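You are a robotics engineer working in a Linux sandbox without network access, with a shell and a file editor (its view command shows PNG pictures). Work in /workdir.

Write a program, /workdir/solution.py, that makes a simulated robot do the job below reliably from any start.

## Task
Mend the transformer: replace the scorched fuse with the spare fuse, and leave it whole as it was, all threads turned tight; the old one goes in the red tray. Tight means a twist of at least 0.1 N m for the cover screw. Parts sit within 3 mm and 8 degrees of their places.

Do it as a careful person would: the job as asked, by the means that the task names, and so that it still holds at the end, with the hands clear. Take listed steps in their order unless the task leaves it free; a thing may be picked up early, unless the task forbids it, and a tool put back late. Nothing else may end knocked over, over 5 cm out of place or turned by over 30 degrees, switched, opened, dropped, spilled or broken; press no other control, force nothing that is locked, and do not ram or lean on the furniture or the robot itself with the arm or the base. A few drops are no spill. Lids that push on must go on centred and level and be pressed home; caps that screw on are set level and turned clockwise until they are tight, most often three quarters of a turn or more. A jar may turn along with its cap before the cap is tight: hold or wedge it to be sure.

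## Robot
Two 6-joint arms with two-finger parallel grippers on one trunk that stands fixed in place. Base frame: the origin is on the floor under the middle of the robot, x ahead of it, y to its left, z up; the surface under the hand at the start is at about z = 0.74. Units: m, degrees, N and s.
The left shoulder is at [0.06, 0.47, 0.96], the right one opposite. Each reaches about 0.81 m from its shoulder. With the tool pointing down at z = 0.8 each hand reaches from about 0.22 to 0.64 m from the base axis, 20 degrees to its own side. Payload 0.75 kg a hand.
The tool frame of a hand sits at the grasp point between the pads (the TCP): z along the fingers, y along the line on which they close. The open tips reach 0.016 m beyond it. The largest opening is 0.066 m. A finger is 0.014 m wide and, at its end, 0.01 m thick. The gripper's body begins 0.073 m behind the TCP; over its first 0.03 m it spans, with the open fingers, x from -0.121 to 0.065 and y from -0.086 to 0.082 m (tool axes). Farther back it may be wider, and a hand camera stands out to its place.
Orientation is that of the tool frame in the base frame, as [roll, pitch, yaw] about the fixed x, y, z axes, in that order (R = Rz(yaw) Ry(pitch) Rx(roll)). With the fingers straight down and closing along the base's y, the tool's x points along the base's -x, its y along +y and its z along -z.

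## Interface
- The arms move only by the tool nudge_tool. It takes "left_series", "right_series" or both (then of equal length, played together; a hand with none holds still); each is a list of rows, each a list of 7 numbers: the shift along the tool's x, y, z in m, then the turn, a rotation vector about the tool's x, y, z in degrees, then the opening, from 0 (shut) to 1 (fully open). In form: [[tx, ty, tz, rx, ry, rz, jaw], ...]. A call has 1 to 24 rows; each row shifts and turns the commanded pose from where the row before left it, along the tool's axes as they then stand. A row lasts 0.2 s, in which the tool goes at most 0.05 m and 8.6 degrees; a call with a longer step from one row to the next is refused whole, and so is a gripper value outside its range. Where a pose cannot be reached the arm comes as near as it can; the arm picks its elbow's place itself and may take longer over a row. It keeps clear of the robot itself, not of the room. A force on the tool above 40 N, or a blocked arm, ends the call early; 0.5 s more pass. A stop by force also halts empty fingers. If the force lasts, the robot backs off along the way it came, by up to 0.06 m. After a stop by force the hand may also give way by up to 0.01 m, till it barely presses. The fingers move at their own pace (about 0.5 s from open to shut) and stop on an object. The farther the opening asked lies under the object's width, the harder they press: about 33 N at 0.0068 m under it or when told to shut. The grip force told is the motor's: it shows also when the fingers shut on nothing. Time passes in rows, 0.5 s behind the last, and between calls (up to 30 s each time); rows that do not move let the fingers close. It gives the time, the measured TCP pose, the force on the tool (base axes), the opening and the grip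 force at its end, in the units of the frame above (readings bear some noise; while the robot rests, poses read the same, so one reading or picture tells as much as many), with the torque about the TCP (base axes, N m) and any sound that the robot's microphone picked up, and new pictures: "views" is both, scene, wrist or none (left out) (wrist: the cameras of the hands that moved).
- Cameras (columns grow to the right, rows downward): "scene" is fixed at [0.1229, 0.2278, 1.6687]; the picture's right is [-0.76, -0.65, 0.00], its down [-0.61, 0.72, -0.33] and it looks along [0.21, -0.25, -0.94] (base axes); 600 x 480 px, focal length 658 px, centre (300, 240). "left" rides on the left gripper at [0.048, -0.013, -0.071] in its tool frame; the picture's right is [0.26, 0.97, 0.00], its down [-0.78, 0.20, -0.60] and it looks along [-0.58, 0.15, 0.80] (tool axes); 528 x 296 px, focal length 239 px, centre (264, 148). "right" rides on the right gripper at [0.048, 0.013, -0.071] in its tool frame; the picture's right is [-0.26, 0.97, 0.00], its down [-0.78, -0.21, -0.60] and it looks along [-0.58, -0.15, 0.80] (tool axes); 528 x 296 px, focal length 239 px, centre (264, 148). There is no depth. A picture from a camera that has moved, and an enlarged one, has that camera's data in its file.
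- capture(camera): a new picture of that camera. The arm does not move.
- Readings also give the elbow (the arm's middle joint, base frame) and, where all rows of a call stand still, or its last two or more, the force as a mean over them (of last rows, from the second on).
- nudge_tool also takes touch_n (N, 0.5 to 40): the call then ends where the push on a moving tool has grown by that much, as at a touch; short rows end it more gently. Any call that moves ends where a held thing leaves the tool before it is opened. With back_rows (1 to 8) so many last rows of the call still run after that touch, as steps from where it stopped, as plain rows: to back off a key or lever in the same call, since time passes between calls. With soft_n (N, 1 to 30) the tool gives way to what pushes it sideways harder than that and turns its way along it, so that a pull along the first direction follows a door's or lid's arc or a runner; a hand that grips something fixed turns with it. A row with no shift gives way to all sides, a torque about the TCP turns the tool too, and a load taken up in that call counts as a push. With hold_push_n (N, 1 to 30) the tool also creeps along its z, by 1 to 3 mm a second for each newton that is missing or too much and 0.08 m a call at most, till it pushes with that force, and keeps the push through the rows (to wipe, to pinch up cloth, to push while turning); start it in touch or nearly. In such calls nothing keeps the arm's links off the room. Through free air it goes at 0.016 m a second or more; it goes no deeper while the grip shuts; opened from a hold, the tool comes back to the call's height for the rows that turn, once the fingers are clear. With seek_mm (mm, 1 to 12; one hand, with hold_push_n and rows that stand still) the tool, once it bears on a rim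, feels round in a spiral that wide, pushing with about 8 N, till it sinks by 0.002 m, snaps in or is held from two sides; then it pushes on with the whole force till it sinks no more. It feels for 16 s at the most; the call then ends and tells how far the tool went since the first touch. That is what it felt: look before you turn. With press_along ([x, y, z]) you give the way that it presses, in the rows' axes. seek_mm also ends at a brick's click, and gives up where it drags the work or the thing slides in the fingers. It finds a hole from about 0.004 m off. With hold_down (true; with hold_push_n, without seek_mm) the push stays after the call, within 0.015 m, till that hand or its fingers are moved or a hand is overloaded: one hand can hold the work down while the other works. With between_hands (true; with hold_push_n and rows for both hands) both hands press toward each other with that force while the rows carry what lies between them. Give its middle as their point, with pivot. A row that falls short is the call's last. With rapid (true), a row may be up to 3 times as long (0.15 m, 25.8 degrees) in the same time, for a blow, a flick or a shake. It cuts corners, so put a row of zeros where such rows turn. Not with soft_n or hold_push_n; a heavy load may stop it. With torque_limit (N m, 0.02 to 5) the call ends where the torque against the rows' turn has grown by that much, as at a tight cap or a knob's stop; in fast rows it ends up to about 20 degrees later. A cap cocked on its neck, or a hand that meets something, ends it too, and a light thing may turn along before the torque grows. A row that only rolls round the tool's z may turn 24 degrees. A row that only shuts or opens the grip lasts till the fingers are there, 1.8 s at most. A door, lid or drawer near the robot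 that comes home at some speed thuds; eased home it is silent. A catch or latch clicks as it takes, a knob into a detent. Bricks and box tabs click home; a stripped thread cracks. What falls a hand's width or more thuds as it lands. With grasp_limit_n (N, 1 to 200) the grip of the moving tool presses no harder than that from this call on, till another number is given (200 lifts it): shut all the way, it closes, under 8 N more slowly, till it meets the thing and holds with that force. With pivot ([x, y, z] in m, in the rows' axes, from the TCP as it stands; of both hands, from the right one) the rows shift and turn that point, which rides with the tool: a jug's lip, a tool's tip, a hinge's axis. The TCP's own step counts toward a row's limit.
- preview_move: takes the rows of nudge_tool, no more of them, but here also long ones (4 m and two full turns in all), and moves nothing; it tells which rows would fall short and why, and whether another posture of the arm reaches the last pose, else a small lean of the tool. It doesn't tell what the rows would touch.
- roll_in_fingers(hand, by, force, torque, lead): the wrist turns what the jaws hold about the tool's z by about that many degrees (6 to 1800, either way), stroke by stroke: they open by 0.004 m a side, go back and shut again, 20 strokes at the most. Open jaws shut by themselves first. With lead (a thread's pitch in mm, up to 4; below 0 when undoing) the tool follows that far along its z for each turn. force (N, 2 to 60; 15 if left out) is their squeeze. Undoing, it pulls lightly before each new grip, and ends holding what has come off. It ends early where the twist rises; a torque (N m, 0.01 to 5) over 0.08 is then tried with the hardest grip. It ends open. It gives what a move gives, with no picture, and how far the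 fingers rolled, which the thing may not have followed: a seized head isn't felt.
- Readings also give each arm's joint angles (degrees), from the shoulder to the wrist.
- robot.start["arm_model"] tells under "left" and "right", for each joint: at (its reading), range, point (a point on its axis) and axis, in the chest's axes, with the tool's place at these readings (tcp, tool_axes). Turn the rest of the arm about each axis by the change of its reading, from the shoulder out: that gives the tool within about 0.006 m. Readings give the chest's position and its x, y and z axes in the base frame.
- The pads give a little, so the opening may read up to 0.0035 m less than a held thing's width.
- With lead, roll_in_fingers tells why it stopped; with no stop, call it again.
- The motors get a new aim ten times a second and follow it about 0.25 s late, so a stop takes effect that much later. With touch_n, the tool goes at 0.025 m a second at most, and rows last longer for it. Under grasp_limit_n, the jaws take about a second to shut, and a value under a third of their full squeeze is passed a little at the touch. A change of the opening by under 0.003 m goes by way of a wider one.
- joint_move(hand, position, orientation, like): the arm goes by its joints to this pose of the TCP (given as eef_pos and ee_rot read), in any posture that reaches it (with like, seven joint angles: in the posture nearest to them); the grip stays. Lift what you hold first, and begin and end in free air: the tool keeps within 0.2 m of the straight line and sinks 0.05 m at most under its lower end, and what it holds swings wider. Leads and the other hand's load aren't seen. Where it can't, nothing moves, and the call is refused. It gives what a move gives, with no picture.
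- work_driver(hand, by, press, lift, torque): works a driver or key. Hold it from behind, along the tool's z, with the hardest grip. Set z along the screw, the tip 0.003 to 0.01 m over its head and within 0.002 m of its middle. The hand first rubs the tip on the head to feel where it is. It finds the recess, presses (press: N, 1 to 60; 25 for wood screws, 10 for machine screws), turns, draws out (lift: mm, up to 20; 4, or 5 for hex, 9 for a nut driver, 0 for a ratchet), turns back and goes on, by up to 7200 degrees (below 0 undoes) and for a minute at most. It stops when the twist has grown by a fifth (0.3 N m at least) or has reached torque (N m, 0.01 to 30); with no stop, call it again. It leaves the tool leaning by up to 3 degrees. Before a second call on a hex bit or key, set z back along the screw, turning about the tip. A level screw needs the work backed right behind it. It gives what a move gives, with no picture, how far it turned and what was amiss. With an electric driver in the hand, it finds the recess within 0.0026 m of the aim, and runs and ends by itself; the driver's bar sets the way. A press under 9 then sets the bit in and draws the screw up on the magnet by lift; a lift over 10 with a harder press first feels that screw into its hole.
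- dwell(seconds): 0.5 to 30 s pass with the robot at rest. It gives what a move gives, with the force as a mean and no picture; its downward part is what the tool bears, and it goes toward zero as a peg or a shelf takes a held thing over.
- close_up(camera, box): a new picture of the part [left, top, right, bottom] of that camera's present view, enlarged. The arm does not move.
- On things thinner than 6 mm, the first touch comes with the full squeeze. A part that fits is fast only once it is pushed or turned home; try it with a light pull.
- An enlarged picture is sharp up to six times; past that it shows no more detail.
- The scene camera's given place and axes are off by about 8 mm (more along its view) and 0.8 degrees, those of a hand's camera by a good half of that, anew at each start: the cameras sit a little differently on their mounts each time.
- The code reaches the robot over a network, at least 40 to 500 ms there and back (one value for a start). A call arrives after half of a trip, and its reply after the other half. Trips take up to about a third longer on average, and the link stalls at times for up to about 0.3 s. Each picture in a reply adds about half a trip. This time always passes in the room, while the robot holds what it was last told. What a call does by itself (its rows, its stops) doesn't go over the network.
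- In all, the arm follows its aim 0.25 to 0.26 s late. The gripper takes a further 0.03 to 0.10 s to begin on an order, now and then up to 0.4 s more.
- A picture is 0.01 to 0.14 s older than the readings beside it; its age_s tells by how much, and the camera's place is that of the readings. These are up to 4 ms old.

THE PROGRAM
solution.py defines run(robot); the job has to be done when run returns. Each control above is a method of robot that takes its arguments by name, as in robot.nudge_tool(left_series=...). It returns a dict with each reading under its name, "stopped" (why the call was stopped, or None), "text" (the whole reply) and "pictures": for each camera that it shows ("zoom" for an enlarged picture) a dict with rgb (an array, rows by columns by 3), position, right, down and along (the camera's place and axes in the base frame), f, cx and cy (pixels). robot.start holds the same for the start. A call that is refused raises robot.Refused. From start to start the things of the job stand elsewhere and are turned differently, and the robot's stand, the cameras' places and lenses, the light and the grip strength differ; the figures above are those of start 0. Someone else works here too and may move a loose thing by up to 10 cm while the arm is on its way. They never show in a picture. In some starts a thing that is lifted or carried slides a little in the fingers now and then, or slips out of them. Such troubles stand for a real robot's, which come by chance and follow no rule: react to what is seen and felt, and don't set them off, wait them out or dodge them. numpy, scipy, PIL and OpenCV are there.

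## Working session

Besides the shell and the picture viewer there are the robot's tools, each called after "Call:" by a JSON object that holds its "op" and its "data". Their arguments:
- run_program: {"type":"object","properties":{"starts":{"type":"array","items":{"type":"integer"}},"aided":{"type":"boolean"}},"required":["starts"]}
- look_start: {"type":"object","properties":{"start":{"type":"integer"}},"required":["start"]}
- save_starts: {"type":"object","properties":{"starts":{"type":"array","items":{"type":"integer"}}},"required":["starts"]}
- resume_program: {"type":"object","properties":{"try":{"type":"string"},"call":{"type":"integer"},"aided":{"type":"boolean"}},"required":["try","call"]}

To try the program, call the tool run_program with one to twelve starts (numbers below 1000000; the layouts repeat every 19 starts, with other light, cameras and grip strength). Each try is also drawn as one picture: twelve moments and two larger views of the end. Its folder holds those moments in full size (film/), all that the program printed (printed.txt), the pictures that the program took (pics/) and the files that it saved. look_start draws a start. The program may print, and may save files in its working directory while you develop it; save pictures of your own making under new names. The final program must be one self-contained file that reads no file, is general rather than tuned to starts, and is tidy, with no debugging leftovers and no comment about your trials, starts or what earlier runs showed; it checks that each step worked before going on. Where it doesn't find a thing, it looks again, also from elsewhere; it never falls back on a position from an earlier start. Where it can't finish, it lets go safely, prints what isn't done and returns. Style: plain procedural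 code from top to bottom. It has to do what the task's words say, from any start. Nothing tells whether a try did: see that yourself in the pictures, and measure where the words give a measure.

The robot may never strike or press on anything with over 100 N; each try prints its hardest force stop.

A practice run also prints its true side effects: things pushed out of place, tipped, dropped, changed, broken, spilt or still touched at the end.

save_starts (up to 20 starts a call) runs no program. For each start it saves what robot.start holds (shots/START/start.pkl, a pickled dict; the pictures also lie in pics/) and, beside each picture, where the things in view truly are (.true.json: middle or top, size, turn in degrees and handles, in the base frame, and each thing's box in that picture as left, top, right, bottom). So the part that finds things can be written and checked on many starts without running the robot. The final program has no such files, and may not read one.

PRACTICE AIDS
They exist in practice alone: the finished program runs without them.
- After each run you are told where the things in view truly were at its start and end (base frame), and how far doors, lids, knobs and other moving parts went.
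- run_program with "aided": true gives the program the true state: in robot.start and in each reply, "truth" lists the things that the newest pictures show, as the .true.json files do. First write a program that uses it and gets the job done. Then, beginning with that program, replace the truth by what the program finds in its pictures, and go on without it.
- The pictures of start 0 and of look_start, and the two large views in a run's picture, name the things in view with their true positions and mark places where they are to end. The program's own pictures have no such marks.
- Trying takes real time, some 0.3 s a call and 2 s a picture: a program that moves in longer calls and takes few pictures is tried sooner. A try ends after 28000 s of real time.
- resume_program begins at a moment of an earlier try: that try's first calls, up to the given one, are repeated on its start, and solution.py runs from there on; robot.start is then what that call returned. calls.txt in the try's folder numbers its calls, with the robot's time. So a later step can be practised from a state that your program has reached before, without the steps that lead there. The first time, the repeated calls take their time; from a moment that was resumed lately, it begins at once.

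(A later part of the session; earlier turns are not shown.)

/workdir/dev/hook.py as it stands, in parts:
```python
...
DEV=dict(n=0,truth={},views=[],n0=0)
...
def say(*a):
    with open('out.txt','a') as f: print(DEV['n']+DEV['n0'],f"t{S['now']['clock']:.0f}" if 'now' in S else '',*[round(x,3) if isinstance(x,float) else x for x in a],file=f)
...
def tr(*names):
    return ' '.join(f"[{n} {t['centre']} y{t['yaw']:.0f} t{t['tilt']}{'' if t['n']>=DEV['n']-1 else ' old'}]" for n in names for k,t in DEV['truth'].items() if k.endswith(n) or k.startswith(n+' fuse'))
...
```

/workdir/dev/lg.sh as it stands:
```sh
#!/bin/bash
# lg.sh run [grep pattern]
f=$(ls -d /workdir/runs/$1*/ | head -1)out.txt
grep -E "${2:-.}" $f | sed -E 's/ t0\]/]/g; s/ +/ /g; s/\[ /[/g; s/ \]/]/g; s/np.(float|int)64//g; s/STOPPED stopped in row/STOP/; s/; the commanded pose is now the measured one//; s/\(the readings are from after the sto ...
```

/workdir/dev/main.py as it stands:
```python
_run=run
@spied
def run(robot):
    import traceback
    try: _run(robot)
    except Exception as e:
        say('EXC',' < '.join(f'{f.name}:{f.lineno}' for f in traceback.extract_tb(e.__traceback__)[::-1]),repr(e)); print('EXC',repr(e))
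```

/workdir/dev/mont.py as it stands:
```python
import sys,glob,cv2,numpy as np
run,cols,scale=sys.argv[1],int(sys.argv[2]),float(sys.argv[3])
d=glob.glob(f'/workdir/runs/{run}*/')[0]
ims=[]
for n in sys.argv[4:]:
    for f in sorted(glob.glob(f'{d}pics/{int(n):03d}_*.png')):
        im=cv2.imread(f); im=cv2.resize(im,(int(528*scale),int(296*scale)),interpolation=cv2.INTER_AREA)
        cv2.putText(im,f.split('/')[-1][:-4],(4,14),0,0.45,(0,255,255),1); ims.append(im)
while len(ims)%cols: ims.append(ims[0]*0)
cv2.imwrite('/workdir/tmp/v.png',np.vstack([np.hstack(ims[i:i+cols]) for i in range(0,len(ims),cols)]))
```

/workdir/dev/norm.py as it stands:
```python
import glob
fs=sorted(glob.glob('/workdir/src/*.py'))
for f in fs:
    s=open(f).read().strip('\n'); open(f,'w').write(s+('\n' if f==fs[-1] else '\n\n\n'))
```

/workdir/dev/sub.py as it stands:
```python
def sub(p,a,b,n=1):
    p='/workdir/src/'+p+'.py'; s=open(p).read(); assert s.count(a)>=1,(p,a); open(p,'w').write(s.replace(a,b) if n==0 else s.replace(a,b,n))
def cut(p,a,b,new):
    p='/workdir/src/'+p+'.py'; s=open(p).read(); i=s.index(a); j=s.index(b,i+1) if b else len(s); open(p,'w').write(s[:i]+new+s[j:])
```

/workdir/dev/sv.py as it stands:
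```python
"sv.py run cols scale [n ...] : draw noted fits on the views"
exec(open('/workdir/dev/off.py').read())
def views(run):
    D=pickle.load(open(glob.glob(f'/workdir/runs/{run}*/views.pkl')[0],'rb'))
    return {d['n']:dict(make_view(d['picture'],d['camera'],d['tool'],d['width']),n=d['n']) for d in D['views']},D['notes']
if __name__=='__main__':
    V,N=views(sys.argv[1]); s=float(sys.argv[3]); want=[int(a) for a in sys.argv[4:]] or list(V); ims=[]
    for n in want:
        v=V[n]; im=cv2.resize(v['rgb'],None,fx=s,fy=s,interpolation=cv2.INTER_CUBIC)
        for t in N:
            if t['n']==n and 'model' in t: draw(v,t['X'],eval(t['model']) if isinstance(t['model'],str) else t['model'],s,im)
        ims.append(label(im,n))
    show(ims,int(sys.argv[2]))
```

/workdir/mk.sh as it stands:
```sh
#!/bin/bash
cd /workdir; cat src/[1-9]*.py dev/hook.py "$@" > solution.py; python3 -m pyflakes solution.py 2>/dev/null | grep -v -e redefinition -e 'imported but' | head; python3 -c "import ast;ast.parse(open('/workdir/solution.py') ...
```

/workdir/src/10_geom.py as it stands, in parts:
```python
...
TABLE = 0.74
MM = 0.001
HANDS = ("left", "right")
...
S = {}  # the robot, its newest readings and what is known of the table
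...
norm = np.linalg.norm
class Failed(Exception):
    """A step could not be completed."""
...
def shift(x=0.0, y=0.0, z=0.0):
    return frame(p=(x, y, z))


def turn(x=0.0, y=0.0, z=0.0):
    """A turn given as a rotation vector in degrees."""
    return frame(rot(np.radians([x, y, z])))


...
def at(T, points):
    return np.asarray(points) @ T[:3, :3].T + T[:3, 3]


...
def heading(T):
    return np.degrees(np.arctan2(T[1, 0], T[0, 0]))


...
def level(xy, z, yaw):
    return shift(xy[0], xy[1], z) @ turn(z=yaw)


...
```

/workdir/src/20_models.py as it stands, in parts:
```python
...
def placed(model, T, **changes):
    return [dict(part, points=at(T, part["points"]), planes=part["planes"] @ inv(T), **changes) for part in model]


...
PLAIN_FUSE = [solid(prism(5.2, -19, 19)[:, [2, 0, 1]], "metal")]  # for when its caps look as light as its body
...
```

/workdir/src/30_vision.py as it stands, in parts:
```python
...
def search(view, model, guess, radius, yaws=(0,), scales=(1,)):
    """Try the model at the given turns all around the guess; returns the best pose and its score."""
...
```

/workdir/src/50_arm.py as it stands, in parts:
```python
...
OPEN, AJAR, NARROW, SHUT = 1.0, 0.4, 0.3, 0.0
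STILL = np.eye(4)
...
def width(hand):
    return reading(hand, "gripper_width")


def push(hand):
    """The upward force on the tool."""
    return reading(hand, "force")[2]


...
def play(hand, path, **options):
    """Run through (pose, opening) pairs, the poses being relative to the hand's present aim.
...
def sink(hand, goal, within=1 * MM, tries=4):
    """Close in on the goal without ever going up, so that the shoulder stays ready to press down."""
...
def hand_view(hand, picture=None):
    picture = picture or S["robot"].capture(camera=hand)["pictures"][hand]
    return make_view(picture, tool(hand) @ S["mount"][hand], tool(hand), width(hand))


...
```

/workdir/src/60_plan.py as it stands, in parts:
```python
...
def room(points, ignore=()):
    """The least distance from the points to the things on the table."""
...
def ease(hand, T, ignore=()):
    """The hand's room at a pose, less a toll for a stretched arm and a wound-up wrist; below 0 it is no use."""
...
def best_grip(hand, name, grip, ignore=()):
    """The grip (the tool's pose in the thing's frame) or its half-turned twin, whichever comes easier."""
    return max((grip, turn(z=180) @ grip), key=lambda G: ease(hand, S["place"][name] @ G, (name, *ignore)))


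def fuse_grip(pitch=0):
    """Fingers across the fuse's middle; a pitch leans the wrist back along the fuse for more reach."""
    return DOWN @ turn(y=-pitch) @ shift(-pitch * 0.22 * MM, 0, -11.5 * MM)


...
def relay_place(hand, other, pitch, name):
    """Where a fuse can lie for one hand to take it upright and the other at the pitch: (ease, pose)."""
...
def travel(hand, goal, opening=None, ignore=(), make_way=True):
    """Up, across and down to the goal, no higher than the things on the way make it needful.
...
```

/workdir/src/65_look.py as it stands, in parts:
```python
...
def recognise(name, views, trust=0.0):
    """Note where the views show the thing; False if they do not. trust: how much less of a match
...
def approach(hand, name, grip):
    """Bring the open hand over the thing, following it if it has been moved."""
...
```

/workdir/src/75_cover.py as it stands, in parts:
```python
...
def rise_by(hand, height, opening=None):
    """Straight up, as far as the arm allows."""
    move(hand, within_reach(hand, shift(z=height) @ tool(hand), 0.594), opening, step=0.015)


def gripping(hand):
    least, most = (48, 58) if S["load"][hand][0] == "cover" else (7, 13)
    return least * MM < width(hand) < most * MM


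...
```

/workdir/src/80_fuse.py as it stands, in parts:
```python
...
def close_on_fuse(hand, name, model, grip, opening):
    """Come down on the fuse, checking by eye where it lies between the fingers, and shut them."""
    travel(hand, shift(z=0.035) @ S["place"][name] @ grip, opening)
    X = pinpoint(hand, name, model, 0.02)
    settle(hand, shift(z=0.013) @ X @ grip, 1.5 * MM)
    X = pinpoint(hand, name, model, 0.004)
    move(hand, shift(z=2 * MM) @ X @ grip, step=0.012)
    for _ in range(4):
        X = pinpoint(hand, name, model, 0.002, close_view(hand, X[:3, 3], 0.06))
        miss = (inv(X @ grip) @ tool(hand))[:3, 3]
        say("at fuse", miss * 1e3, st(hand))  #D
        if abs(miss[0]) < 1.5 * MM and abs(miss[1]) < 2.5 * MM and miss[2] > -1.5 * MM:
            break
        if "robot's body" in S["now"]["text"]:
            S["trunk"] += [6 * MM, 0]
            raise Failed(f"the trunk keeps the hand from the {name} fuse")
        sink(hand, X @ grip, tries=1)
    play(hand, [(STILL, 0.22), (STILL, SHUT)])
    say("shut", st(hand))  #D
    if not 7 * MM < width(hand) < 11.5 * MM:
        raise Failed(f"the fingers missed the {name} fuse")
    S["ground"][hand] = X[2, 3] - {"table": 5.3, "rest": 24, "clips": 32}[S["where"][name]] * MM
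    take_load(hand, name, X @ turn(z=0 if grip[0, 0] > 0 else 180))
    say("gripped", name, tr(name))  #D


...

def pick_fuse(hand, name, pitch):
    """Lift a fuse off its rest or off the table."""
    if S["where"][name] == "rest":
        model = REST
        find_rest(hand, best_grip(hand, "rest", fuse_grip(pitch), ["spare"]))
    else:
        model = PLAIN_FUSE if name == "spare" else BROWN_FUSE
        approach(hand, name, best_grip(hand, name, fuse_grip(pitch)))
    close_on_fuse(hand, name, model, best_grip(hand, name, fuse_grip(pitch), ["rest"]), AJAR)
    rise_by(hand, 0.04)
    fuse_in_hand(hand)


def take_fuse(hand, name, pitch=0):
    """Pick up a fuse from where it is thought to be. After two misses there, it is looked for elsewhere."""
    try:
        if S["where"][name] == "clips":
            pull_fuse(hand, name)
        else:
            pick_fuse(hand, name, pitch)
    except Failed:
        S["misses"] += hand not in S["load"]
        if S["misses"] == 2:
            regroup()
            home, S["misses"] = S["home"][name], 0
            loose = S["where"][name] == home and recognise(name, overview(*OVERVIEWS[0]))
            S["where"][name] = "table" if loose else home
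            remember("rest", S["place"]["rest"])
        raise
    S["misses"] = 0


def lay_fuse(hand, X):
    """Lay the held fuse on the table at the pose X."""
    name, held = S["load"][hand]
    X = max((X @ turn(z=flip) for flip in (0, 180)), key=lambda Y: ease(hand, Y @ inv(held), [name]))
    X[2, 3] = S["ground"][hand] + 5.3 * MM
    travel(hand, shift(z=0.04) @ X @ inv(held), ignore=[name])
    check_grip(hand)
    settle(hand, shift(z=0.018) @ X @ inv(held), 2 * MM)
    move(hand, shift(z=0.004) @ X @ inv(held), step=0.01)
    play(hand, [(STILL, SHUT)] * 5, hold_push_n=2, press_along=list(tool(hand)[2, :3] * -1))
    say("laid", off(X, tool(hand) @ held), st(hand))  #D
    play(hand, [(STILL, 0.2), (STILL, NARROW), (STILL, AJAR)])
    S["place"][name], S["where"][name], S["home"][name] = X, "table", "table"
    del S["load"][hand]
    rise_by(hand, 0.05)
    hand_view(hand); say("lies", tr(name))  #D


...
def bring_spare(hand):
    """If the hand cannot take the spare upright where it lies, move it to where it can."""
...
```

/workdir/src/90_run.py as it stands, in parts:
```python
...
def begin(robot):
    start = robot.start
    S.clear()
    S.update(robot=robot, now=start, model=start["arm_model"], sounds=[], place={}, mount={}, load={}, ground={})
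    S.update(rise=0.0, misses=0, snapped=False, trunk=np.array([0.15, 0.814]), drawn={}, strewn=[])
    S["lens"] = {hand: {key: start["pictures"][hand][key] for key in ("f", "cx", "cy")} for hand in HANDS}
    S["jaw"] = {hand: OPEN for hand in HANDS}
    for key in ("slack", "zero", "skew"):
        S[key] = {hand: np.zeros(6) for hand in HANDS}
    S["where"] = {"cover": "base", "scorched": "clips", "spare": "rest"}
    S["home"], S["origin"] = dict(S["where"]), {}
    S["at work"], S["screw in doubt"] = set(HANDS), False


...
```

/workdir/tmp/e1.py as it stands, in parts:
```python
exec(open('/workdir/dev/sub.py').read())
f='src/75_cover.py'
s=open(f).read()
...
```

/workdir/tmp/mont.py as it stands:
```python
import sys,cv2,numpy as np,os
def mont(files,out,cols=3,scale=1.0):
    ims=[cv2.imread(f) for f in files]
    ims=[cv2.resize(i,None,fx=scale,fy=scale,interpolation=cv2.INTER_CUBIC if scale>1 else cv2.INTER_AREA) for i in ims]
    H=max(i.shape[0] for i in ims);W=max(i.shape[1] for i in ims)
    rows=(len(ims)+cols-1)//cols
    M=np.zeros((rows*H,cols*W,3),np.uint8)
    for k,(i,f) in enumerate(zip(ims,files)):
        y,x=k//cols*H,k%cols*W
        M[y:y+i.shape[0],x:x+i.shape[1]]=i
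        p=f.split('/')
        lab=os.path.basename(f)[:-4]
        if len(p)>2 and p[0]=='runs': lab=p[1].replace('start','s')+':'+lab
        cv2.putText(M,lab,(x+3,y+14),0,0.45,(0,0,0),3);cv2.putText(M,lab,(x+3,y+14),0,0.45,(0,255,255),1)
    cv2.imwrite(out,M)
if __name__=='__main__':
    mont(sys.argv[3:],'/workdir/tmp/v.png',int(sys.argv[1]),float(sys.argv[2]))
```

```bash
cd /workdir; dev/lg.sh 080_start256 "." 230 | sed -n '/MARK fit_spare/,/MARK close/p' | head -75; dev/lg.sh 080_start257 "TROUBLE|STOP" 250; dev/lg.sh 080_start259 "TROUBLE|STOP" 250
```

```text
177 t327 MARK fit_spare
177 t327 shortfall rest .0 .259 [. . .]
177 t327 relay .022 left 0 [.29 -.03]
177 t327 travel right [.25 -.36 1.05] z .934 room .025
178 t347 travel left [.27 .13 .88] z .882 room .025
180 t350 recognise rest [(0.7)] [.26 .1 .77]
180 t350 travel left [.26 .1 .83] z .831 room .025
182 t353 locate .797 [1.3 -.6 -3.4 .5 -.2 .3]
182 t353 travel left [.26 .1 .81] z .812 room .025
184 t356 locate .74 [-.7 1.1 -.3 -. .1 .5]
186 t358 locate .754 [-1.8 1.3 -.8 -.2 -.7 -.1]
188 t360 locate .624 [-.3 .8 -.5 .2 -.8 .]
188 t360 at fuse [.05 -1.18 -1.15] F=[-2.4, 4.3, 2.3] Tz=-.05 w=26.0 
189 t362 shut F=[2.2, -4.4, 3.5] Tz=-.01 w=8.6 
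189 t362 gripped spare [spare [.264, .098, .764] y-105 t4]
191 t364 fuse in hand spare 1.0 1.0 [.1 -.3 -.2 -. .9 -.2] [-.23 .3 12.21]
191 t364 travel left [.29 -.03 .8] z .82 room .024
197 t374 laid [-.2 -.1 .4 -.1 . -.] F=[-6.1, 14.2, 9.2] Tz=-.05 w=8.6 
200 t378 lies [spare [.295, -.036, .745] y-97 t9]
200 t378 travel left [.25 .36 1.05] z .801 room .025
201 t383 travel right [.33 -.21 .86] z .858 room .025
203 t386 locate .871 [4.9 -2.1 -.6 .3 .7 -.6]
203 t386 locate .436 [-13.8 2.6 -.5 -.7 .1 -.7]
203 t386 travel right [.33 -.22 .83] z .86 room .023
205 t390 locate .872 [-.2 -. .2 -.2 -.4 -.]
206 t390 locate .881 [-.1 .1 .2 .1 -.1 -.]
206 t390 base [.32 -.18 .8] -81.239 [base [.314, -.19, .768] y-79]
206 t390 travel right [.29 -.07 .86] z .86 room .023
208 t393 recognise spare [(0.87), (0.48), (0.46), (0.0), (0.0), (0.0)] [.31 -.03 .73]
208 t393 travel right [.31 -.03 .78] z .8 room .025
210 t398 locate .029 [-. -4.1 . . -. -.]
210 t398 TROUBLE fit_spare the spare is not where it was [cover [.434, -.237, .767] y-93] [base [.314, -.19, .768] y-79] [screw [.434, -.237, .791] y14] [spare [.283, .028, .745] y-97 t134] [scorched [.405, .012, .749] y-124 t6] [
212 t401 travel right [.33 -.22 .86] z .84 room .024
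214 t404 locate .877 [-.2 .5 -.6 -.3 -.7 -.1]
214 t404 locate .477 [.6 -.4 -.7 .2 -.2 -.]
214 t404 travel right [.33 -.22 .83] z .86 room .023
216 t407 locate .884 [.2 -.4 .3 .3 .5 .1]
217 t407 locate .889 [-.1 .1 .1 . -. .]
217 t407 base [.32 -.18 .8] -81.401 [base [.314, -.19, .768] y-79]
217 t407 travel right [.3 -.07 .85] z .86 room .023
219 t411 recognise spare [(0.83), (0.15), (0.01), (0.0), (0.0), (0.0)] [.3 .03 .75]
219 t411 travel right [.29 -.04 .9] z .841 room .025
221 t416 recognise spare [(0.93), (0.19), (0.16), (0.02), (0.0), (0.0)] [.3 .03 .73]
221 t416 travel right [.3 .03 .78] z .82 room .024
223 t421 locate .842 [-8.3 1.7 12.6 -. -. -1.]
226 t424 locate .849 [.4 -.3 .9 . . -.1]
228 t426 locate .988 [-1.1 .2 1.2 -. . .2]
228 t426 at fuse [-3.62 -.49 -12.65] F=[-4.2, -9.5, 17.6] Tz=0.17 w=27.2 
230 t429 locate .982 [.1 -.1 .1 . -. -.]
230 t429 at fuse [-7.15 -1.7 -12.61] F=[-9.1, -17.9, 26.0] Tz=0.17 w=27.2 
232 t433 locate .988 [-.1 -.1 -.1 . . .1]
232 t433 at fuse [-7.21 -1.61 -12.58] F=[-7.5, -15.5, 31.9] Tz=0.07 w=26.9 
233 t436 STOP 10 (right hand): the force on the tool passed its limit at 40 N 
234 t436 locate .97 [-. .2 . . . -.]
234 t436 at fuse [-7.3 -1.7 -12.71] F=[2.5, 7.3, 1.6] Tz=0.04 w=27.0 
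236 t442 shut F=[4.6, 9.0, -1.1] Tz=0.0 w=0.2 
238 t446 travel right [.25 -.36 1.05] z .804 room .024
240 t449 travel left [.3 .32 1.08] z 1.05 room .025
242 t453 travel left [.3 .12 1.08] z 1.076 room .025
244 t456 travel left [.25 .36 1.05] z 1.05 room .025
245 t459 travel right [.3 -.32 1.08] z 1.051 room .025
247 t462 travel right [.3 -.12 1.08] z 1.074 room .025
249 t464 travel right [.25 -.36 1.05] z 1.05 room .025
250 t468 recognise spare [(0.83), (0.77), (0.74), (0.69), (0.64), (0.56)] [.26 .01 .74]
250 t468 TROUBLE fit_spare the fingers missed the spare fuse [cover [.434, -.237, .767] y-93] [base [.314, -.19, .768] y-79] [screw [.434, -.237, .791] y14] [spare [.283, .028, .745] y-97 t134] [scorched [.405, .012, .749] y-124 t
250 t468 travel right [.33 -.22 .86] z .857 room .025
252 t489 locate .864 [-. -.5 -.3 . -.2 -.]
252 t489 locate .463 [.3 .2 -.1 .2 -.6 .]
252 t489 travel right [.33 -.22 .83] z .86 room .023
254 t492 locate .899 [.3 .2 .1 -.1 .2 .1]
255 t492 locate .899 [-.1 .1 .1 .1 .1 -.]
255 t492 base [.32 -.18 .8] -81.363 [base [.314, -.19, .768] y-79]
255 t492 travel right [.27 -.02 .86] z .86 room .023
257 t496 recognise spare [(0.81), (0.0), (0.0), (0.0), (0.0), (0.0)] [.3 .03 .73]
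257 t496 travel right [.3 .03 .78] z .8 room .025
149 t265 TROUBLE open_transformer the cover meets something on its way down [cover [.311, -.3, .814] y-112 t19] [base [.281, -.21, .768] y-113] [screw [.314, -.293, .836] y-157 t19] [spare [.244, -.001, .764] y-100 t9] [scorched [.272, -.232, .772] y
382 t631 STOP 21 (right hand): the torque grew by the amount asked
399 t663 STOP 18 (right hand): the torque grew by the amount asked
413 t689 STOP 15 (right hand): the torque grew by the amount asked
293 t500 TROUBLE fit_spare the spare fuse is not held by its middle [cover [.303, -.424, .767] y-172] [base [.243, -.226, .768] y-82] [screw [.303, -.424, .791] y43] [spare [.25, -.246, .813] y98 t5] [scorched [.352, -.027, .749] y-128 t1] [tray [.35
494 t819 STOP 13 (right hand): the torque grew by the amount asked
510 t850 STOP 20 (right hand): the torque grew by the amount asked
527 t883 STOP 16 (right hand): the torque grew by the amount asked
```

```bash
cd /workdir; dev/lg.sh 080_start256 "." 200 | sed -n '/^257 t496 travel/,/MARK close/p' | grep -v travel | head -44; python3 dev/sv.py 080_start256 3 0.8 208 210 221 223 226 228 259 262 264; grep -n "def sink" -A22 src/50_arm.py; grep -n "def straighten" -A22 src/50_arm.py
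```

```text
259 t501 better .648 .803 [-1.9 1.3 10.8 -. -. .2]
259 t501 locate .803 [-8.6 4.2 11.5 -. -. .5]
263 t506 locate .861 [1.4 -.9 -.2 . . .1]
265 t508 locate .976 [-2.2 .2 2.7 . . -.2]
265 t508 at fuse [-7.04 -1. -12.8] F=[-7.9, -16.1, 16.9] Tz=0.06 w=26.3 
267 t511 locate .982 [-.1 -.1 -.1 -. -. -.]
267 t511 at fuse [-7.19 -.92 -12.83] F=[-6.5, -12.7, 22.9] Tz=0.19 w=26.2 
269 t515 locate .988 [.1 . -.1 -. -. .1]
269 t515 at fuse [-6.99 -.88 -12.82] F=[-4.3, -9.5, 31.0] Tz=0.18 w=25.8 
270 t518 STOP 12 (right hand): the force on the tool passed its limit at 41 N 
271 t518 locate .957 [-.1 .1 .1 -. . -.1]
271 t518 at fuse [-6.79 -.88 -13.] F=[-1.5, -2.7, 2.5] Tz=0.03 w=26.2 
273 t525 shut F=[-2.2, -3.3, 22.2] Tz=0.06 w=0.0 
273 t525 TROUBLE fit_spare the fingers missed the spare fuse [cover [.434, -.237, .767] y-93] [base [.314, -.19, .768] y-79] [screw [.434, -.237, .791] y14] [spare [.285, .028, .745] y-97 t116] [scorc
277 t532 locate .846 [-4.4 -9.4 .3 -2.2 .7 -1.5]
277 t532 better .303 .468 [-2.8 2. 3.4 -3.4 -3.2 2.3]
277 t532 locate .468 [3. 16.2 1. -4.8 1.3 -1.4]
279 t535 locate .881 [2. 1.2 .6 -.2 -.1 -.1]
280 t535 locate .883 [-. .1 .2 . -. -.]
280 t535 base [.32 -.18 .8] -81.366 [base [.314, -.19, .768] y-79]
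282 t538 recognise spare [(0.77), (0.35), (0.2), (0.0), (0.0), (0.0)] [.3 .03 .74]
284 t544 locate .819 [-5.5 1.8 9.3 -. -. .]
287 t547 locate .827 [-.1 -.2 .2 . .1 -.2]
289 t549 locate .963 [-1.8 .5 2.5 . .1 .1]
289 t549 at fuse [-1.16 .64 -3.66] F=[-3.6, -9.8, 8.1] Tz=0.09 w=26.0 
291 t551 locate .956 [-.2 -.1 -. . .1 .1]
291 t551 at fuse [-2.59 .06 -3.76] F=[-6.9, -12.7, 10.7] Tz=0.11 w=26.1 
293 t553 locate .956 [. -. . . .1 -.1]
293 t553 at fuse [-2.58 .1 -3.81] F=[-2.6, -3.9, 11.9] Tz=0.08 w=26.0 
295 t555 locate .968 [.1 -. -.1 . .1 .1]
295 t555 at fuse [-2.44 .1 -3.97] F=[-3.7, -8.5, 14.3] Tz=-.03 w=26.0 
297 t559 shut F=[2.3, 6.1, 18.0] Tz=0.0 w=8.8 
297 t559 gripped spare [spare [.28, .028, .745] y-97 t171]
299 t561 fuse in hand spare .714 .967 [.8 .1 .7 -. 1.5 .1] [3.21 -.14 14.86]
301 t565 fuse in hand spare .989 .989 [.3 -.1 .8 -. -1.4 -.4] [3.56 -.06 14.06]
302 t565 locate .726 [-.5 .2 .1 -. . .1]
304 t569 locate .693 [.6 -.8 -.6 .1 .3 .2]
306 t572 locate .755 [-. -.1 .2 .2 .4 -.1]
309 t577 fuse at [3.9 -.7 8. -.7 -8.2 .] 1 F=[-5.3, -6.3, 4.8] Tz=0.08 w=8.8 
310 t579 fuse at [1.5 -.2 4.8 -.5 -7.9 .3] 1 F=[-1.3, -2.0, 6.4] Tz=0.07 w=8.8 
311 t580 fuse at [-.2 -.3 2.9 -.5 -7.4 -.] 1 F=[-1.7, -4.0, 8.7] Tz=0.12 w=8.8 
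312 t583 fuse at [-.3 -.3 2.6 -.7 -7. -.] 1 F=[-.7, -3.4, 4.6] Tz=0.06 w=8.8 
313 t585 fuse at [-.1 -.2 2.7 -.1 -7.8 -.2] 1 F=[-10.0, -14.1, 9.7] Tz=0.0 w=8.8 
315 t591 fuse at [-6.1 4.6 -. 1.1 1.6 .2] 1 F=[-2.6, -5.7, 10.6] Tz=0.12 w=8.8 heard: snap
155:def sink(hand, goal, within=1 * MM, tries=4):
156-    """Close in on the goal without ever going up, so that the shoulder stays ready to press down."""
157-    for _ in range(tries):
158-        d = gap(tool(hand), goal)
159-        if norm(d[:2]) < within and d[2] > -1.5 * MM:
160-            break
161-        creep(hand, shift(z=min(0.0, -0.4 * MM - d[2])) @ goal, step=1.5 * MM)
162-
163-
164-def bear_down(hand, rows, **options):
165-    """Creep straight down until the leaning hand, or what it holds, bears."""
166-    play(hand, [(STILL, S["jaw"][hand])] * rows, hold_push_n=2, press_along=list(-tool(hand)[2, :3]), **options)
167-
168-
169-def drag(hand, name, distance, press):
170-    """Draw the thing that the fingers bear on away from the trunk; returns the shift made. The soft arm trails
171-    under the load, so its aim runs ahead and is taken back in the end."""
172-    start, aimed = tool(hand), 0.0
173-
174-    def slide(length):
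175-        T = tool(hand)
176-        play(hand, [(inv(T) @ B, S["jaw"][hand]) for B in between(T, shift(length) @ T, 2.5 * MM)], hold_push_n=press)
177-        return length
206:def straighten(hand, X):
207-    """X is the seen pose of a thing that stands level: put its lean down to the wrist's zero errors."""
208-    before, axes = tool(hand), jacobian(hand)[3:5, 3:5]
209-    error = np.cross(X[:3, 2], [0, 0, 1])[:2]
210-    S["zero"][hand][3:5] += np.linalg.solve(axes.T @ axes + 0.01 * np.eye(2), axes.T @ error)
211-    S["skew"][hand] = jacobian(hand) @ S["zero"][hand]
212-    X = tool(hand) @ inv(before) @ X
213-    return level(X[:2, 3], X[2, 3], heading(X))
214-
215-
216-def locate(view, model, guess, radius, tilt=1.0, heave=4 * MM):
217-    """Search round the guess, then fit; a weak fit is tried again from places nearby.
218-    Returns the pose and the share of its edges found."""
219-    def best(starts):
220-        spread = [max(radius, 4 * MM)] * 2 + [heave, tilt, tilt, 4]
221-        return max((fit([view], model, X, spread) for X in starts), key=lambda f: f[1])
222-
223-    X, share = best([search(view, model, guess, radius, (-4, 0, 4))[0], guess])
224-    if share < 0.8:
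225-        near = level(X[:2, 3], guess[2, 3], heading(guess))
226-        Y, better = best([near @ shift(x * MM, 0, z * heave) for x in (-5, 0, 5) for z in (-1.2, 0, 1.2)])
227-        if better > share + 0.05:
228-            say("better", share, better, off(X, Y))  #DTraceback (most recent call last):
  File "/workdir/dev/sv.py", line 9, in <module>
    v=V[n]; im=cv2.resize(v['rgb'],None,fx=s,fy=s,interpolation=cv2.INTER_CUBIC)
      ~^^^
KeyError: 262
```

```bash
cd /workdir; python3 dev/sv.py 080_start256 3 0.8 208 210 219 221 223 226 228 259 263; grep -nE "^(200|210|250|273|297) " runs/080_start256/out.txt | grep -oE "^[0-9]+:[0-9]+|\[(spare|rest|tray)[^]]*\][^]]*\]" | tr '\n' ' '; sed -n 200,214p runs/080_start256/calls.txt; cat runs/080_start256/printed.txt
```

```text
158:200 [spare [0.295, -0.036, 0.745] y-97 t9] 159:200 170:210 171:210 [spare [0.283, 0.028, 0.745] y-97 t134] [tray [0.404, 0.005, 0.752] y-35 t0] 203:250 204:250 [spare [0.283, 0.028, 0.745] y-97 t134] [tray [0.404, 0.005, 0.752] y-35 t0] 205:250 227:273 228:273 [spare [0.285, 0.028, 0.745] y-97 t116] [tray [0.404, 0.005, 0.752] y-35 t0] 250:297 251:297 [spare [0.28, 0.028, 0.745] y-97 t171] 200 378.9 s capture
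201 382.8 s nudge_tool
202 386.4 s nudge_tool
203 386.6 s capture
204 389.6 s nudge_tool
205 389.8 s capture
206 390.4 s capture
207 392.9 s nudge_tool
208 393.2 s capture
209 397.6 s nudge_tool
210 397.8 s capture
211 399.3 s nudge_tool
212 401.4 s nudge_tool
213 403.7 s nudge_tool
214 403.9 s capture
fit_spare: the spare is not where it was
fit_spare: the fingers missed the spare fuse
fit_spare: the fingers missed the spare fuse
```

View /workdir/tmp/v.png

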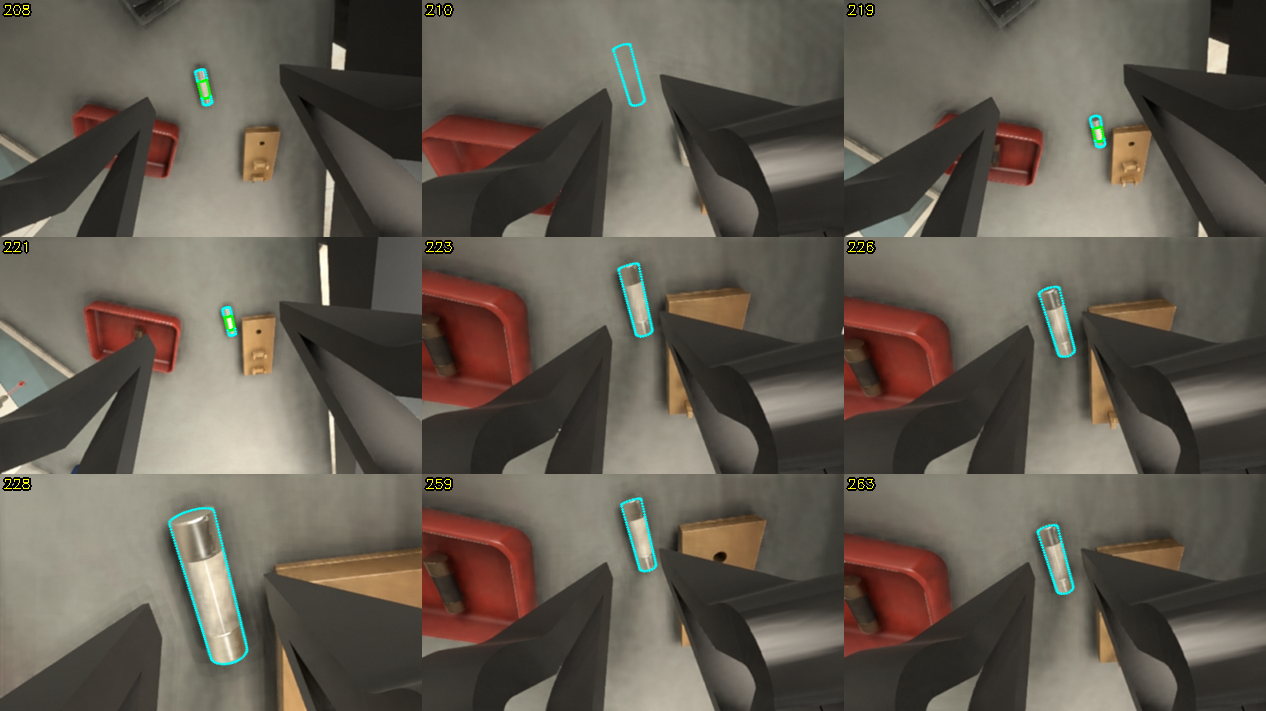

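```bash
cd /workdir; python3 dev/mont.py 080_start256 3 0.7 $(ls runs/080_start256/pics | grep png | cut -c1-3 | awk '$1>=284 && $1<=330' | head -15); sed -n 60,154p src/50_arm.py | grep -v '#D$'; sed -n 36,42p src/20_models.py
```

```text
    for angle in range(0, 46):
        leaned = frame(turn(angle * np.sin(a), -angle * np.cos(a))[:3, :3] @ T[:3, :3], T[:3, 3])
        if stretch(hand, leaned) <= limit:
            break
    return leaned


def jacobian(hand):
    model, T, points, axes = S["model"][hand], np.eye(4), [], []
    for j in JOINTS:
        point, axis = np.array(model["point"][j]), unit(np.array(model["axis"][j]))
        points.append(at(T, point))
        axes.append(T[:3, :3] @ axis)
        T = T @ shift(*point) @ turn(*axis * (reading(hand, "joint angles")[j] - model["at"][j])) @ shift(*-point)
    return np.r_[np.cross(axes, at(T, model["tcp"]) - np.array(points)).T, np.transpose(axes)]


def gap(A, B):
    """From pose A to pose B, in the base frame's axes."""
    return np.r_[B[:3, 3] - A[:3, 3], rotvec(B[:3, :3] @ A[:3, :3].T)]


def advanced(T, d):
    return frame(rot(d[3:]) @ T[:3, :3], T[:3, 3] + d[:3])


def between(A, B, step=0.04, degrees=8.0):
    """Poses from A (left out) to B, no farther apart than a row may go."""
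    d = gap(A, B)
    n = max(1, int(np.ceil(max(norm(d[:3]) / step, np.degrees(norm(d[3:])) / degrees))))
    return [advanced(A, d * k / n) for k in range(1, n + 1)]


def play(hand, path, **options):
    """Run through (pose, opening) pairs, the poses being relative to the hand's present aim.
    Returns why the arm stopped early, or None."""
    T, rows = np.eye(4), []
    for B, opening in path:
        x = untwist(inv(T) @ B)
        row = np.r_[x[:3].round(4), np.degrees(x[3:]).round(1)]
        T = T @ twist(np.r_[row[:3], np.radians(row[3:])])
        rows.append([*map(float, row), round(float(opening), 3)])
    S["sounds"] = []
    for i in range(0, len(rows), 24):
        S["now"] = S["robot"].nudge_tool(**{hand + "_series": rows[i:i + 24]}, **options)
        S["jaw"][hand] = rows[i:i + 24][-1][6]
        S["sounds"] += [line for line in S["now"]["text"].split("\n") if "heard" in line]
        if S["now"]["stopped"]:
            break
    return S["now"]["stopped"]


def set_jaws(hand, opening, rows=2, **options):
    return play(hand, [(STILL, opening)] * rows, **options)


def move(hand, goal, opening=None, via=(), step=0.04, rest=1, take_up=1.0, **options):
    """Take the hand from where it is measured to be to the goal, making up for the joints' friction."""
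    opening = S["jaw"][hand] if opening is None else opening
    start, J = read_pose(hand), jacobian(hand)
    stations = [start] + [advanced(T, -J @ S["zero"][hand]) for T in (*via, goal)]
    last = stations[-2]
    wanted = np.linalg.solve(J, gap(last, stations[-1]))
    extra = (np.sign(wanted) * SLACK / 2 - S["slack"][hand]) * np.clip(abs(wanted) / np.radians(0.1), 0, 1) * take_up
    stations[-1] = advanced(stations[-1], J @ extra)
    if not via and abs(extra[1]) > SLACK[1] / 3:
        stations.insert(1, advanced(start, J @ extra))
    poses = [T for A, B in zip(stations, stations[1:]) for T in between(A, B, step)]
    stopped = play(hand, [(inv(start) @ T, opening) for T in poses + poses[-1:] * rest], **options)
    done = np.linalg.solve(J, gap(last, read_pose(hand)))
    slack = np.clip(S["slack"][hand] + wanted + extra - done, -SLACK / 2, SLACK / 2)
    S["slack"][hand] = np.where(abs(done) > np.radians(0.3), np.sign(done) * SLACK / 2, slack)
    return stopped


def creep(hand, goal, opening=None, step=3 * MM, **options):
    """A short move that leaves out the two joints that scatter most; the tool leans a little instead."""
    J, joints, axes = jacobian(hand), [1, 3, 4, 5], [0, 1, 2, 5]
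    turns = np.linalg.solve(J[np.ix_(axes, joints)], gap(tool(hand), goal)[axes])
    leaning = advanced(tool(hand), J[:, joints] @ turns)
    return move(hand, leaning if lean(inv(goal) @ leaning) < 1.5 else goal, opening, step=step, **options)


def settle(hand, goal, within=1 * MM, tries=3, opening=None):
    """Close in on the goal in free air; the height counts half."""
    for _ in range(tries):
        d = gap(tool(hand), goal)
        if norm(d[:3] * [1, 1, 0.5]) < within and norm(d[3:]) < np.radians(0.8):
            break
        move(hand, goal, opening, take_up=1.0 if norm(d[:3]) > 5 * MM else 0.7)


def finger_tip(width, side, length):
    return np.array([[x + dx * d, side * (width / MM / 2 + y + dy * d), 16 - d] for d in (0, length)
                     for x, dx in ((8.9, 0.206), (-0.9, -0.312)) for y, dy in ((0, 0.077), (1.45, 0.431))]) * MM


# The transformer's frame: origin in the middle of the seated cover's top, x toward the terminal block.
SEAT = shift(37.4 * MM, 0, -28 * MM)  # the fuse in its clips
```

View /workdir/tmp/v.png

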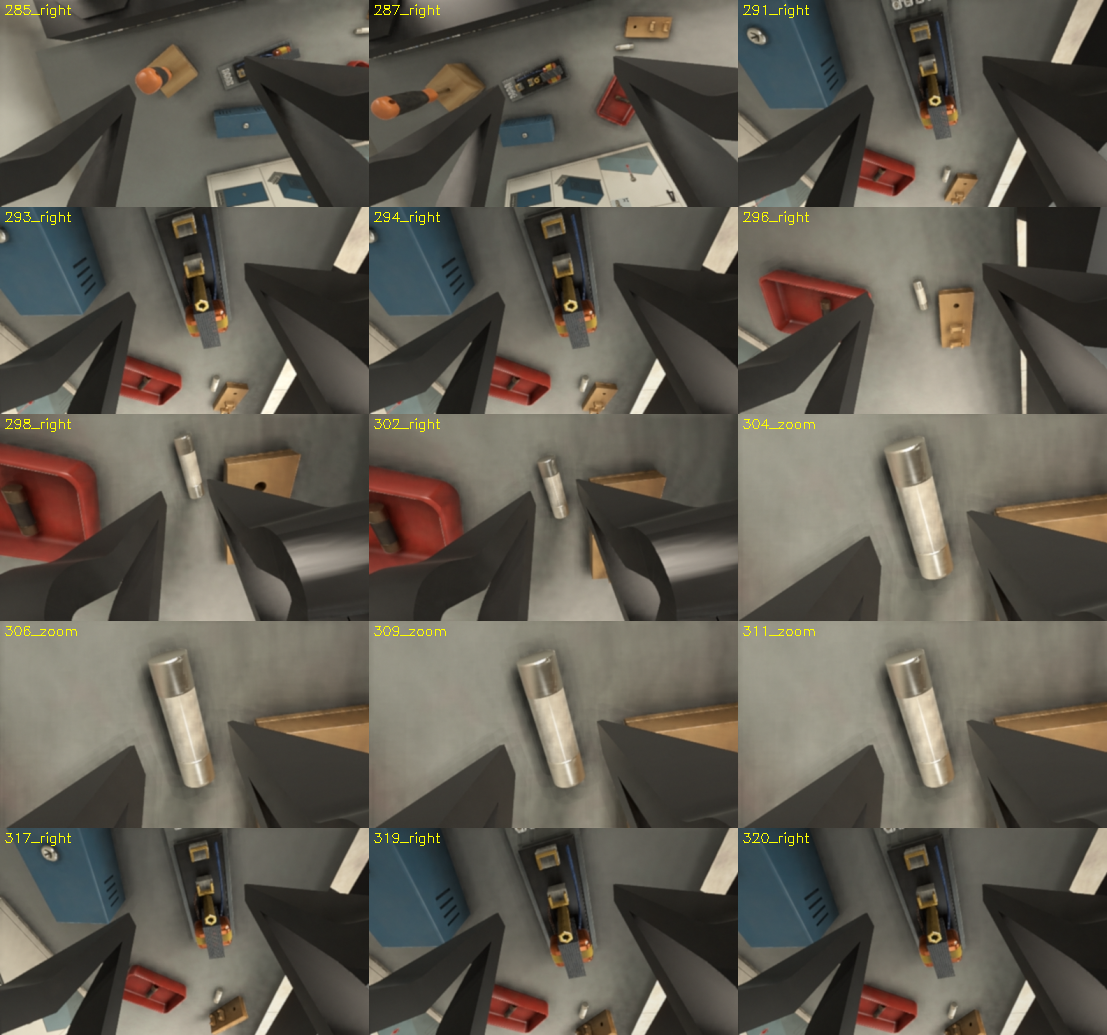

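```bash
cd /workdir; python3 dev/mont.py 080_start256 3 0.7 $(ls runs/080_start256/pics | grep png | cut -c1-3 | awk '$1>=321 && $1<=345' | head -9)
```

```text
(no output)
```

View /workdir/tmp/v.png

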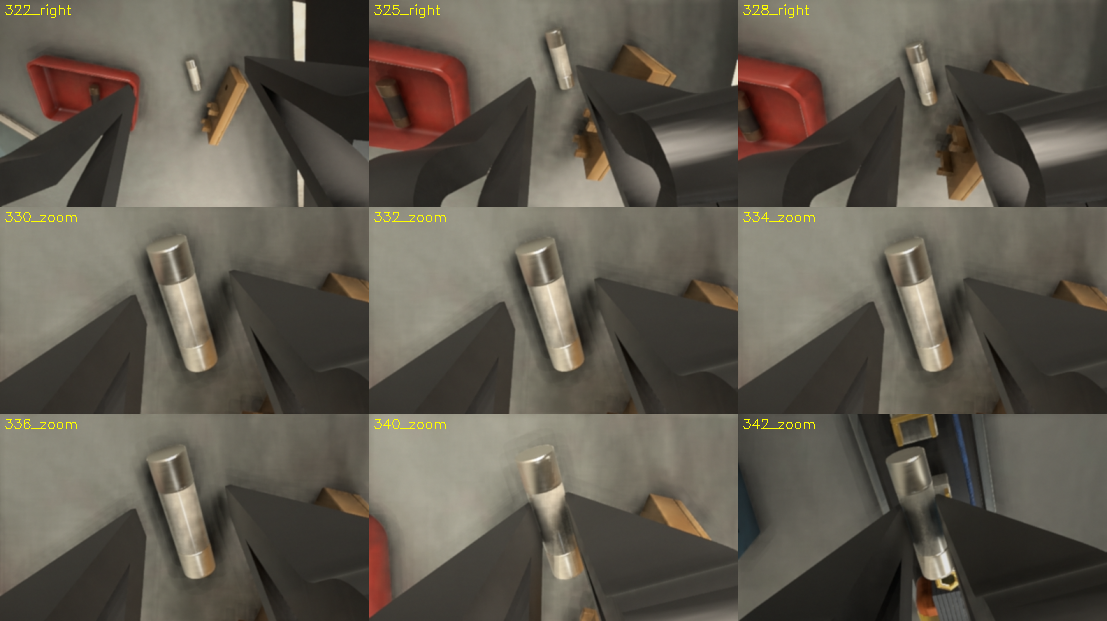

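```bash
cd /workdir; grep -h "at fuse" runs/0[67]*/out.txt runs/080*/out.txt | python3 -c "
import sys,re,numpy as np
Z=[]
for l in sys.stdin:
    m=re.search(r'at fuse \[([^\]]*)\] F=\[([^\]]*)\]',l); Z.append((float(m[1].split()[2]),float(m[2].split(',')[2])))
Z=np.array(Z); print(len(Z),np.percentile(Z[:,0],[1,5,50,95])); print(Z[Z[:,0]<-4.5].tolist())"
grep -n "def close_on_fuse" -A26 src/80_fuse.py | grep '#D'; grep -n "def lay_fuse" -A18 src/80_fuse.py | grep '#D'; cat dev/g17.py | head -30
```

```text
335 [-12.8132  -4.553   -0.42     2.452 ]
[[-5.02, 2.8], [-5.62, 2.8], [-4.77, -5.3], [-5.56, 3.6], [-5.19, 2.5], [-16.94, 2.2], [-9.38, -2.5], [-4.8, -0.4], [-4.9, 3.0], [-12.65, 17.6], [-12.61, 26.0], [-12.58, 31.9], [-12.71, 1.6], [-12.8, 16.9], [-12.83, 22.9], [-12.82, 31.0], [-13.0, 2.5]]
41-        say("at fuse", miss * 1e3, st(hand))  #D
49-    say("shut", st(hand))  #D
54-    say("gripped", name, tr(name))  #D
167-    say("laid", off(X, tool(hand) @ held), st(hand))  #D
172-    hand_view(hand); say("lies", tr(name))  #D
def lose(hand):
    DEV['k']=DEV.get('k',0)+1
    rng=np.random.default_rng(int(1e4*abs(reading(hand,'eef_pos')[0]))+DEV['k'])
    rise=S['rise']; S['rise']=0.0
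    approach(hand,'cover',cover_grip(hand))
    roll=np.clip(wrist_roll(hand, shift(*S['place']['cover'][:3, 3]) @ DOWN), -135, 135)
    for _ in range(3):
        come_to_screw(hand,roll)
        if grip_head(hand,roll): break
        set_jaws(hand,AJAR); rise_by(hand,0.03)
    rise_by(hand,0.04); S['rise']=rise
    cover=S['place']['cover']
    p=at(cover,[rng.choice([-1,1])*rng.uniform(.015,.035),0,0.0]); h=0.002+0.012
    a=rng.uniform(0,6.28)
    T=level(p[:2],p[2]+TIPS+h,heading(tool(hand)@inv(DOWN)))@DOWN@turn(20*np.cos(a),20*np.sin(a))
    travel(hand,T,ignore=['cover']); set_jaws(hand,AJAR,4); rise_by(hand,0.05,OPEN); hand_view(hand)
    say('LOST',p,h,tr('screw','cover'))
def _scr(hand): restore_screw(hand); say('RESTORED',tr('cover','screw'))
STEPS=STEPS[:2]+[(lose,'lose'),(_scr,'screw')]*3
def attempt(step):
    for count in range(4):
        try:
            if count: regroup()
            step(S.get("hand")); return True
        except (Failed, S["robot"].Refused) as trouble:
            say("TROUBLE", step.__name__, trouble, tr("cover","screw"))
    return False
```

```bash
cd /workdir; rm -rf tmp/src_080; cp -r src tmp/src_080; python3 - <<'E'
import sys; sys.path.insert(0,'dev')
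from sub import *
sub('80_fuse','''        sink(hand, X @ grip, tries=1)
    play(hand, [(STILL, 0.22), (STILL, SHUT)])
''','''        if miss[2] < -7 * MM and push(hand) > 12:
            S["blocked"] = not S["blocked"]
            raise Failed(f"something beside the {name} fuse is in the fingers' way")
        sink(hand, X @ grip, tries=1)
    play(hand, [(STILL, 0.22), (STILL, SHUT)])
''')
sub('80_fuse','''    if not 7 * MM < width(hand) < 11.5 * MM:
''','''    if not (7 * MM < width(hand) < 11.5 * MM or by_its_ends(hand)):
''')
sub('75_cover','''def gripping(hand):
    least, most = (48, 58) if S["load"][hand][0] == "cover" else (7, 13)
    return least * MM < width(hand) < most * MM
''','''def by_its_ends(hand):
    """Whether the opening is a fuse's length."""
    return 33 * MM < width(hand) < 40 * MM


def gripping(hand):
    if S["load"][hand][0] == "cover":
        return 48 * MM < width(hand) < 58 * MM
    return 7 * MM < width(hand) < 13 * MM or by_its_ends(hand)
''')
sub('80_fuse','''def pick_fuse(hand, name, pitch):''','''def hemmed_in(name):
    """Whether a fuse has strayed to where there is little room at its sides, and more at its ends."""
    X = S["place"][name]
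    sides, ends = (room(at(X, np.outer([1, -1], d) * MM), [name]) for d in ([0, 20, 0], [30, 0, 0]))
    say("hemmed", sides, ends, norm(X[:2, 3] - S["laid"]))  #D
    return norm(X[:2, 3] - S["laid"]) > 0.03 and sides < min(0.02, ends)


def free_fuse(hand, name, model, pitch):
    """Take a fuse by its ends and lay it on free table."""
    spot = relay_place(hand, hand, pitch, name)[1]
    S["place"][name] = S["place"][name] @ turn(z=90)
    close_on_fuse(hand, name, placed(model, turn(z=-90)), best_grip(hand, name, fuse_grip() @ shift(-4 * MM)), 0.78)
    rise_by(hand, 0.04)
    lay_fuse(hand, spot @ turn(z=90))
    S["place"][name] = spot


def pick_fuse(hand, name, pitch):''')
sub('80_fuse','''        approach(hand, name, best_grip(hand, name, fuse_grip(pitch)))
    close_on''','''        approach(hand, name, best_grip(hand, name, fuse_grip(pitch)))
        if hemmed_in(name) != S["blocked"]:  # a grip that was blocked gives way to the other
            free_fuse(hand, name, model, pitch)
            approach(hand, name, best_grip(hand, name, fuse_grip(pitch)))
    close_on''')
sub('80_fuse','''    play(hand, [(STILL, 0.2), (STILL, NARROW), (STILL, AJAR)])
    S["place"][name], S["where"][name], S["home"][name] = X, "table", "table"
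''','''    play(hand, [(STILL, opening + 0.41 * by_its_ends(hand)) for opening in (0.2, NARROW, AJAR)])
    S["place"][name], S["where"][name], S["home"][name] = X, "table", "table"
    S["laid"], S["blocked"] = X[:2, 3], False
''')
sub('80_fuse','''        raise
    S["misses"] = 0
''','''        raise
    S["misses"], S["blocked"] = 0, False
''')
sub('90_run','''    S["at work"], S["screw in doubt"] = set(HANDS), False
''','''    S["at work"], S["screw in doubt"], S["blocked"], S["laid"] = set(HANDS), False, False, np.zeros(2)
''')
E
cat > dev/g18.py <<'E'
def first(hand):
    bring_spare(hand)
    if S['where']['spare']=='rest':
        take_fuse(hand,'spare'); lay_fuse(hand,relay_place(hand,hand,0,'spare')[1])
def hem(hand):
    DEV['k']=DEV.get('k',0)+1
    opts=[]
    for name,half,xs in (('tray',.040,(-.02,.02)),('cover',.027,(-.04,0,.04)),('rest',.020,(.03,.055)))[(DEV['k']-1)%3:][:1]:
        for x in xs:
            for s in (1,-1):
                P=shift(x,s*(half+.012))
                X=S['place'][name]@P; X=level(X[:2,3],TABLE+5.3*MM,heading(X))
                e=min(max(ease(hand,X@turn(z=a)@fuse_grip(),[name,'base','spare']) for a in aa) for aa in ((90,270),(0,180)))
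                opts.append((e-(X[0,3]<.24),name,P))
    e,name,P=max(opts,key=lambda o:o[0])
    say('HEM',name,e)
    if e<-0.005: DEV['skip']=True; return
    DEV['skip']=False
    X=S['place'][name]@P; X=level(X[:2,3],TABLE+5.3*MM,heading(X))
    old=S['place'][name].copy()
    G=max((turn(z=a)@fuse_grip() for a in (90,270)),key=lambda G:ease(hand,X@G,[name,'base','spare']))
    travel(hand,shift(z=.1)@X@G@shift(x=.03),OPEN); recognise(name,[hand_view(hand)],0.4)
    X=S['place'][name]@P; X=level(X[:2,3],TABLE+5.3*MM,heading(X))
    if name!='cover': S['place'][name]=old
    approach(hand,'spare',best_grip(hand,'spare',fuse_grip()))
    S['place']['spare']=S['place']['spare']@turn(z=90)
    close_on_fuse(hand,'spare',placed(PLAIN_FUSE,turn(z=-90)),best_grip(hand,'spare',fuse_grip()@shift(-4*MM)),0.78)
    rise_by(hand,.04); lay_fuse(hand,X@turn(z=90)); S['place']['spare']=X; S['laid']=np.zeros(2)
    say('HEMMED',tr('spare',name))
def fetch(hand):
    if DEV['skip']: return
    take_fuse(hand,'spare'); say('FETCHED',tr('spare','tray','rest','cover'))
    lay_fuse(hand,relay_place(hand,hand,0,'spare')[1])
STEPS=STEPS[:1]+[(first,'first')]+[(hem,'hem'),(fetch,'fetch')]*3
E
python3 dev/norm.py; ./mk.sh dev/g18.py dev/main.py
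```

```text
(no output)
```

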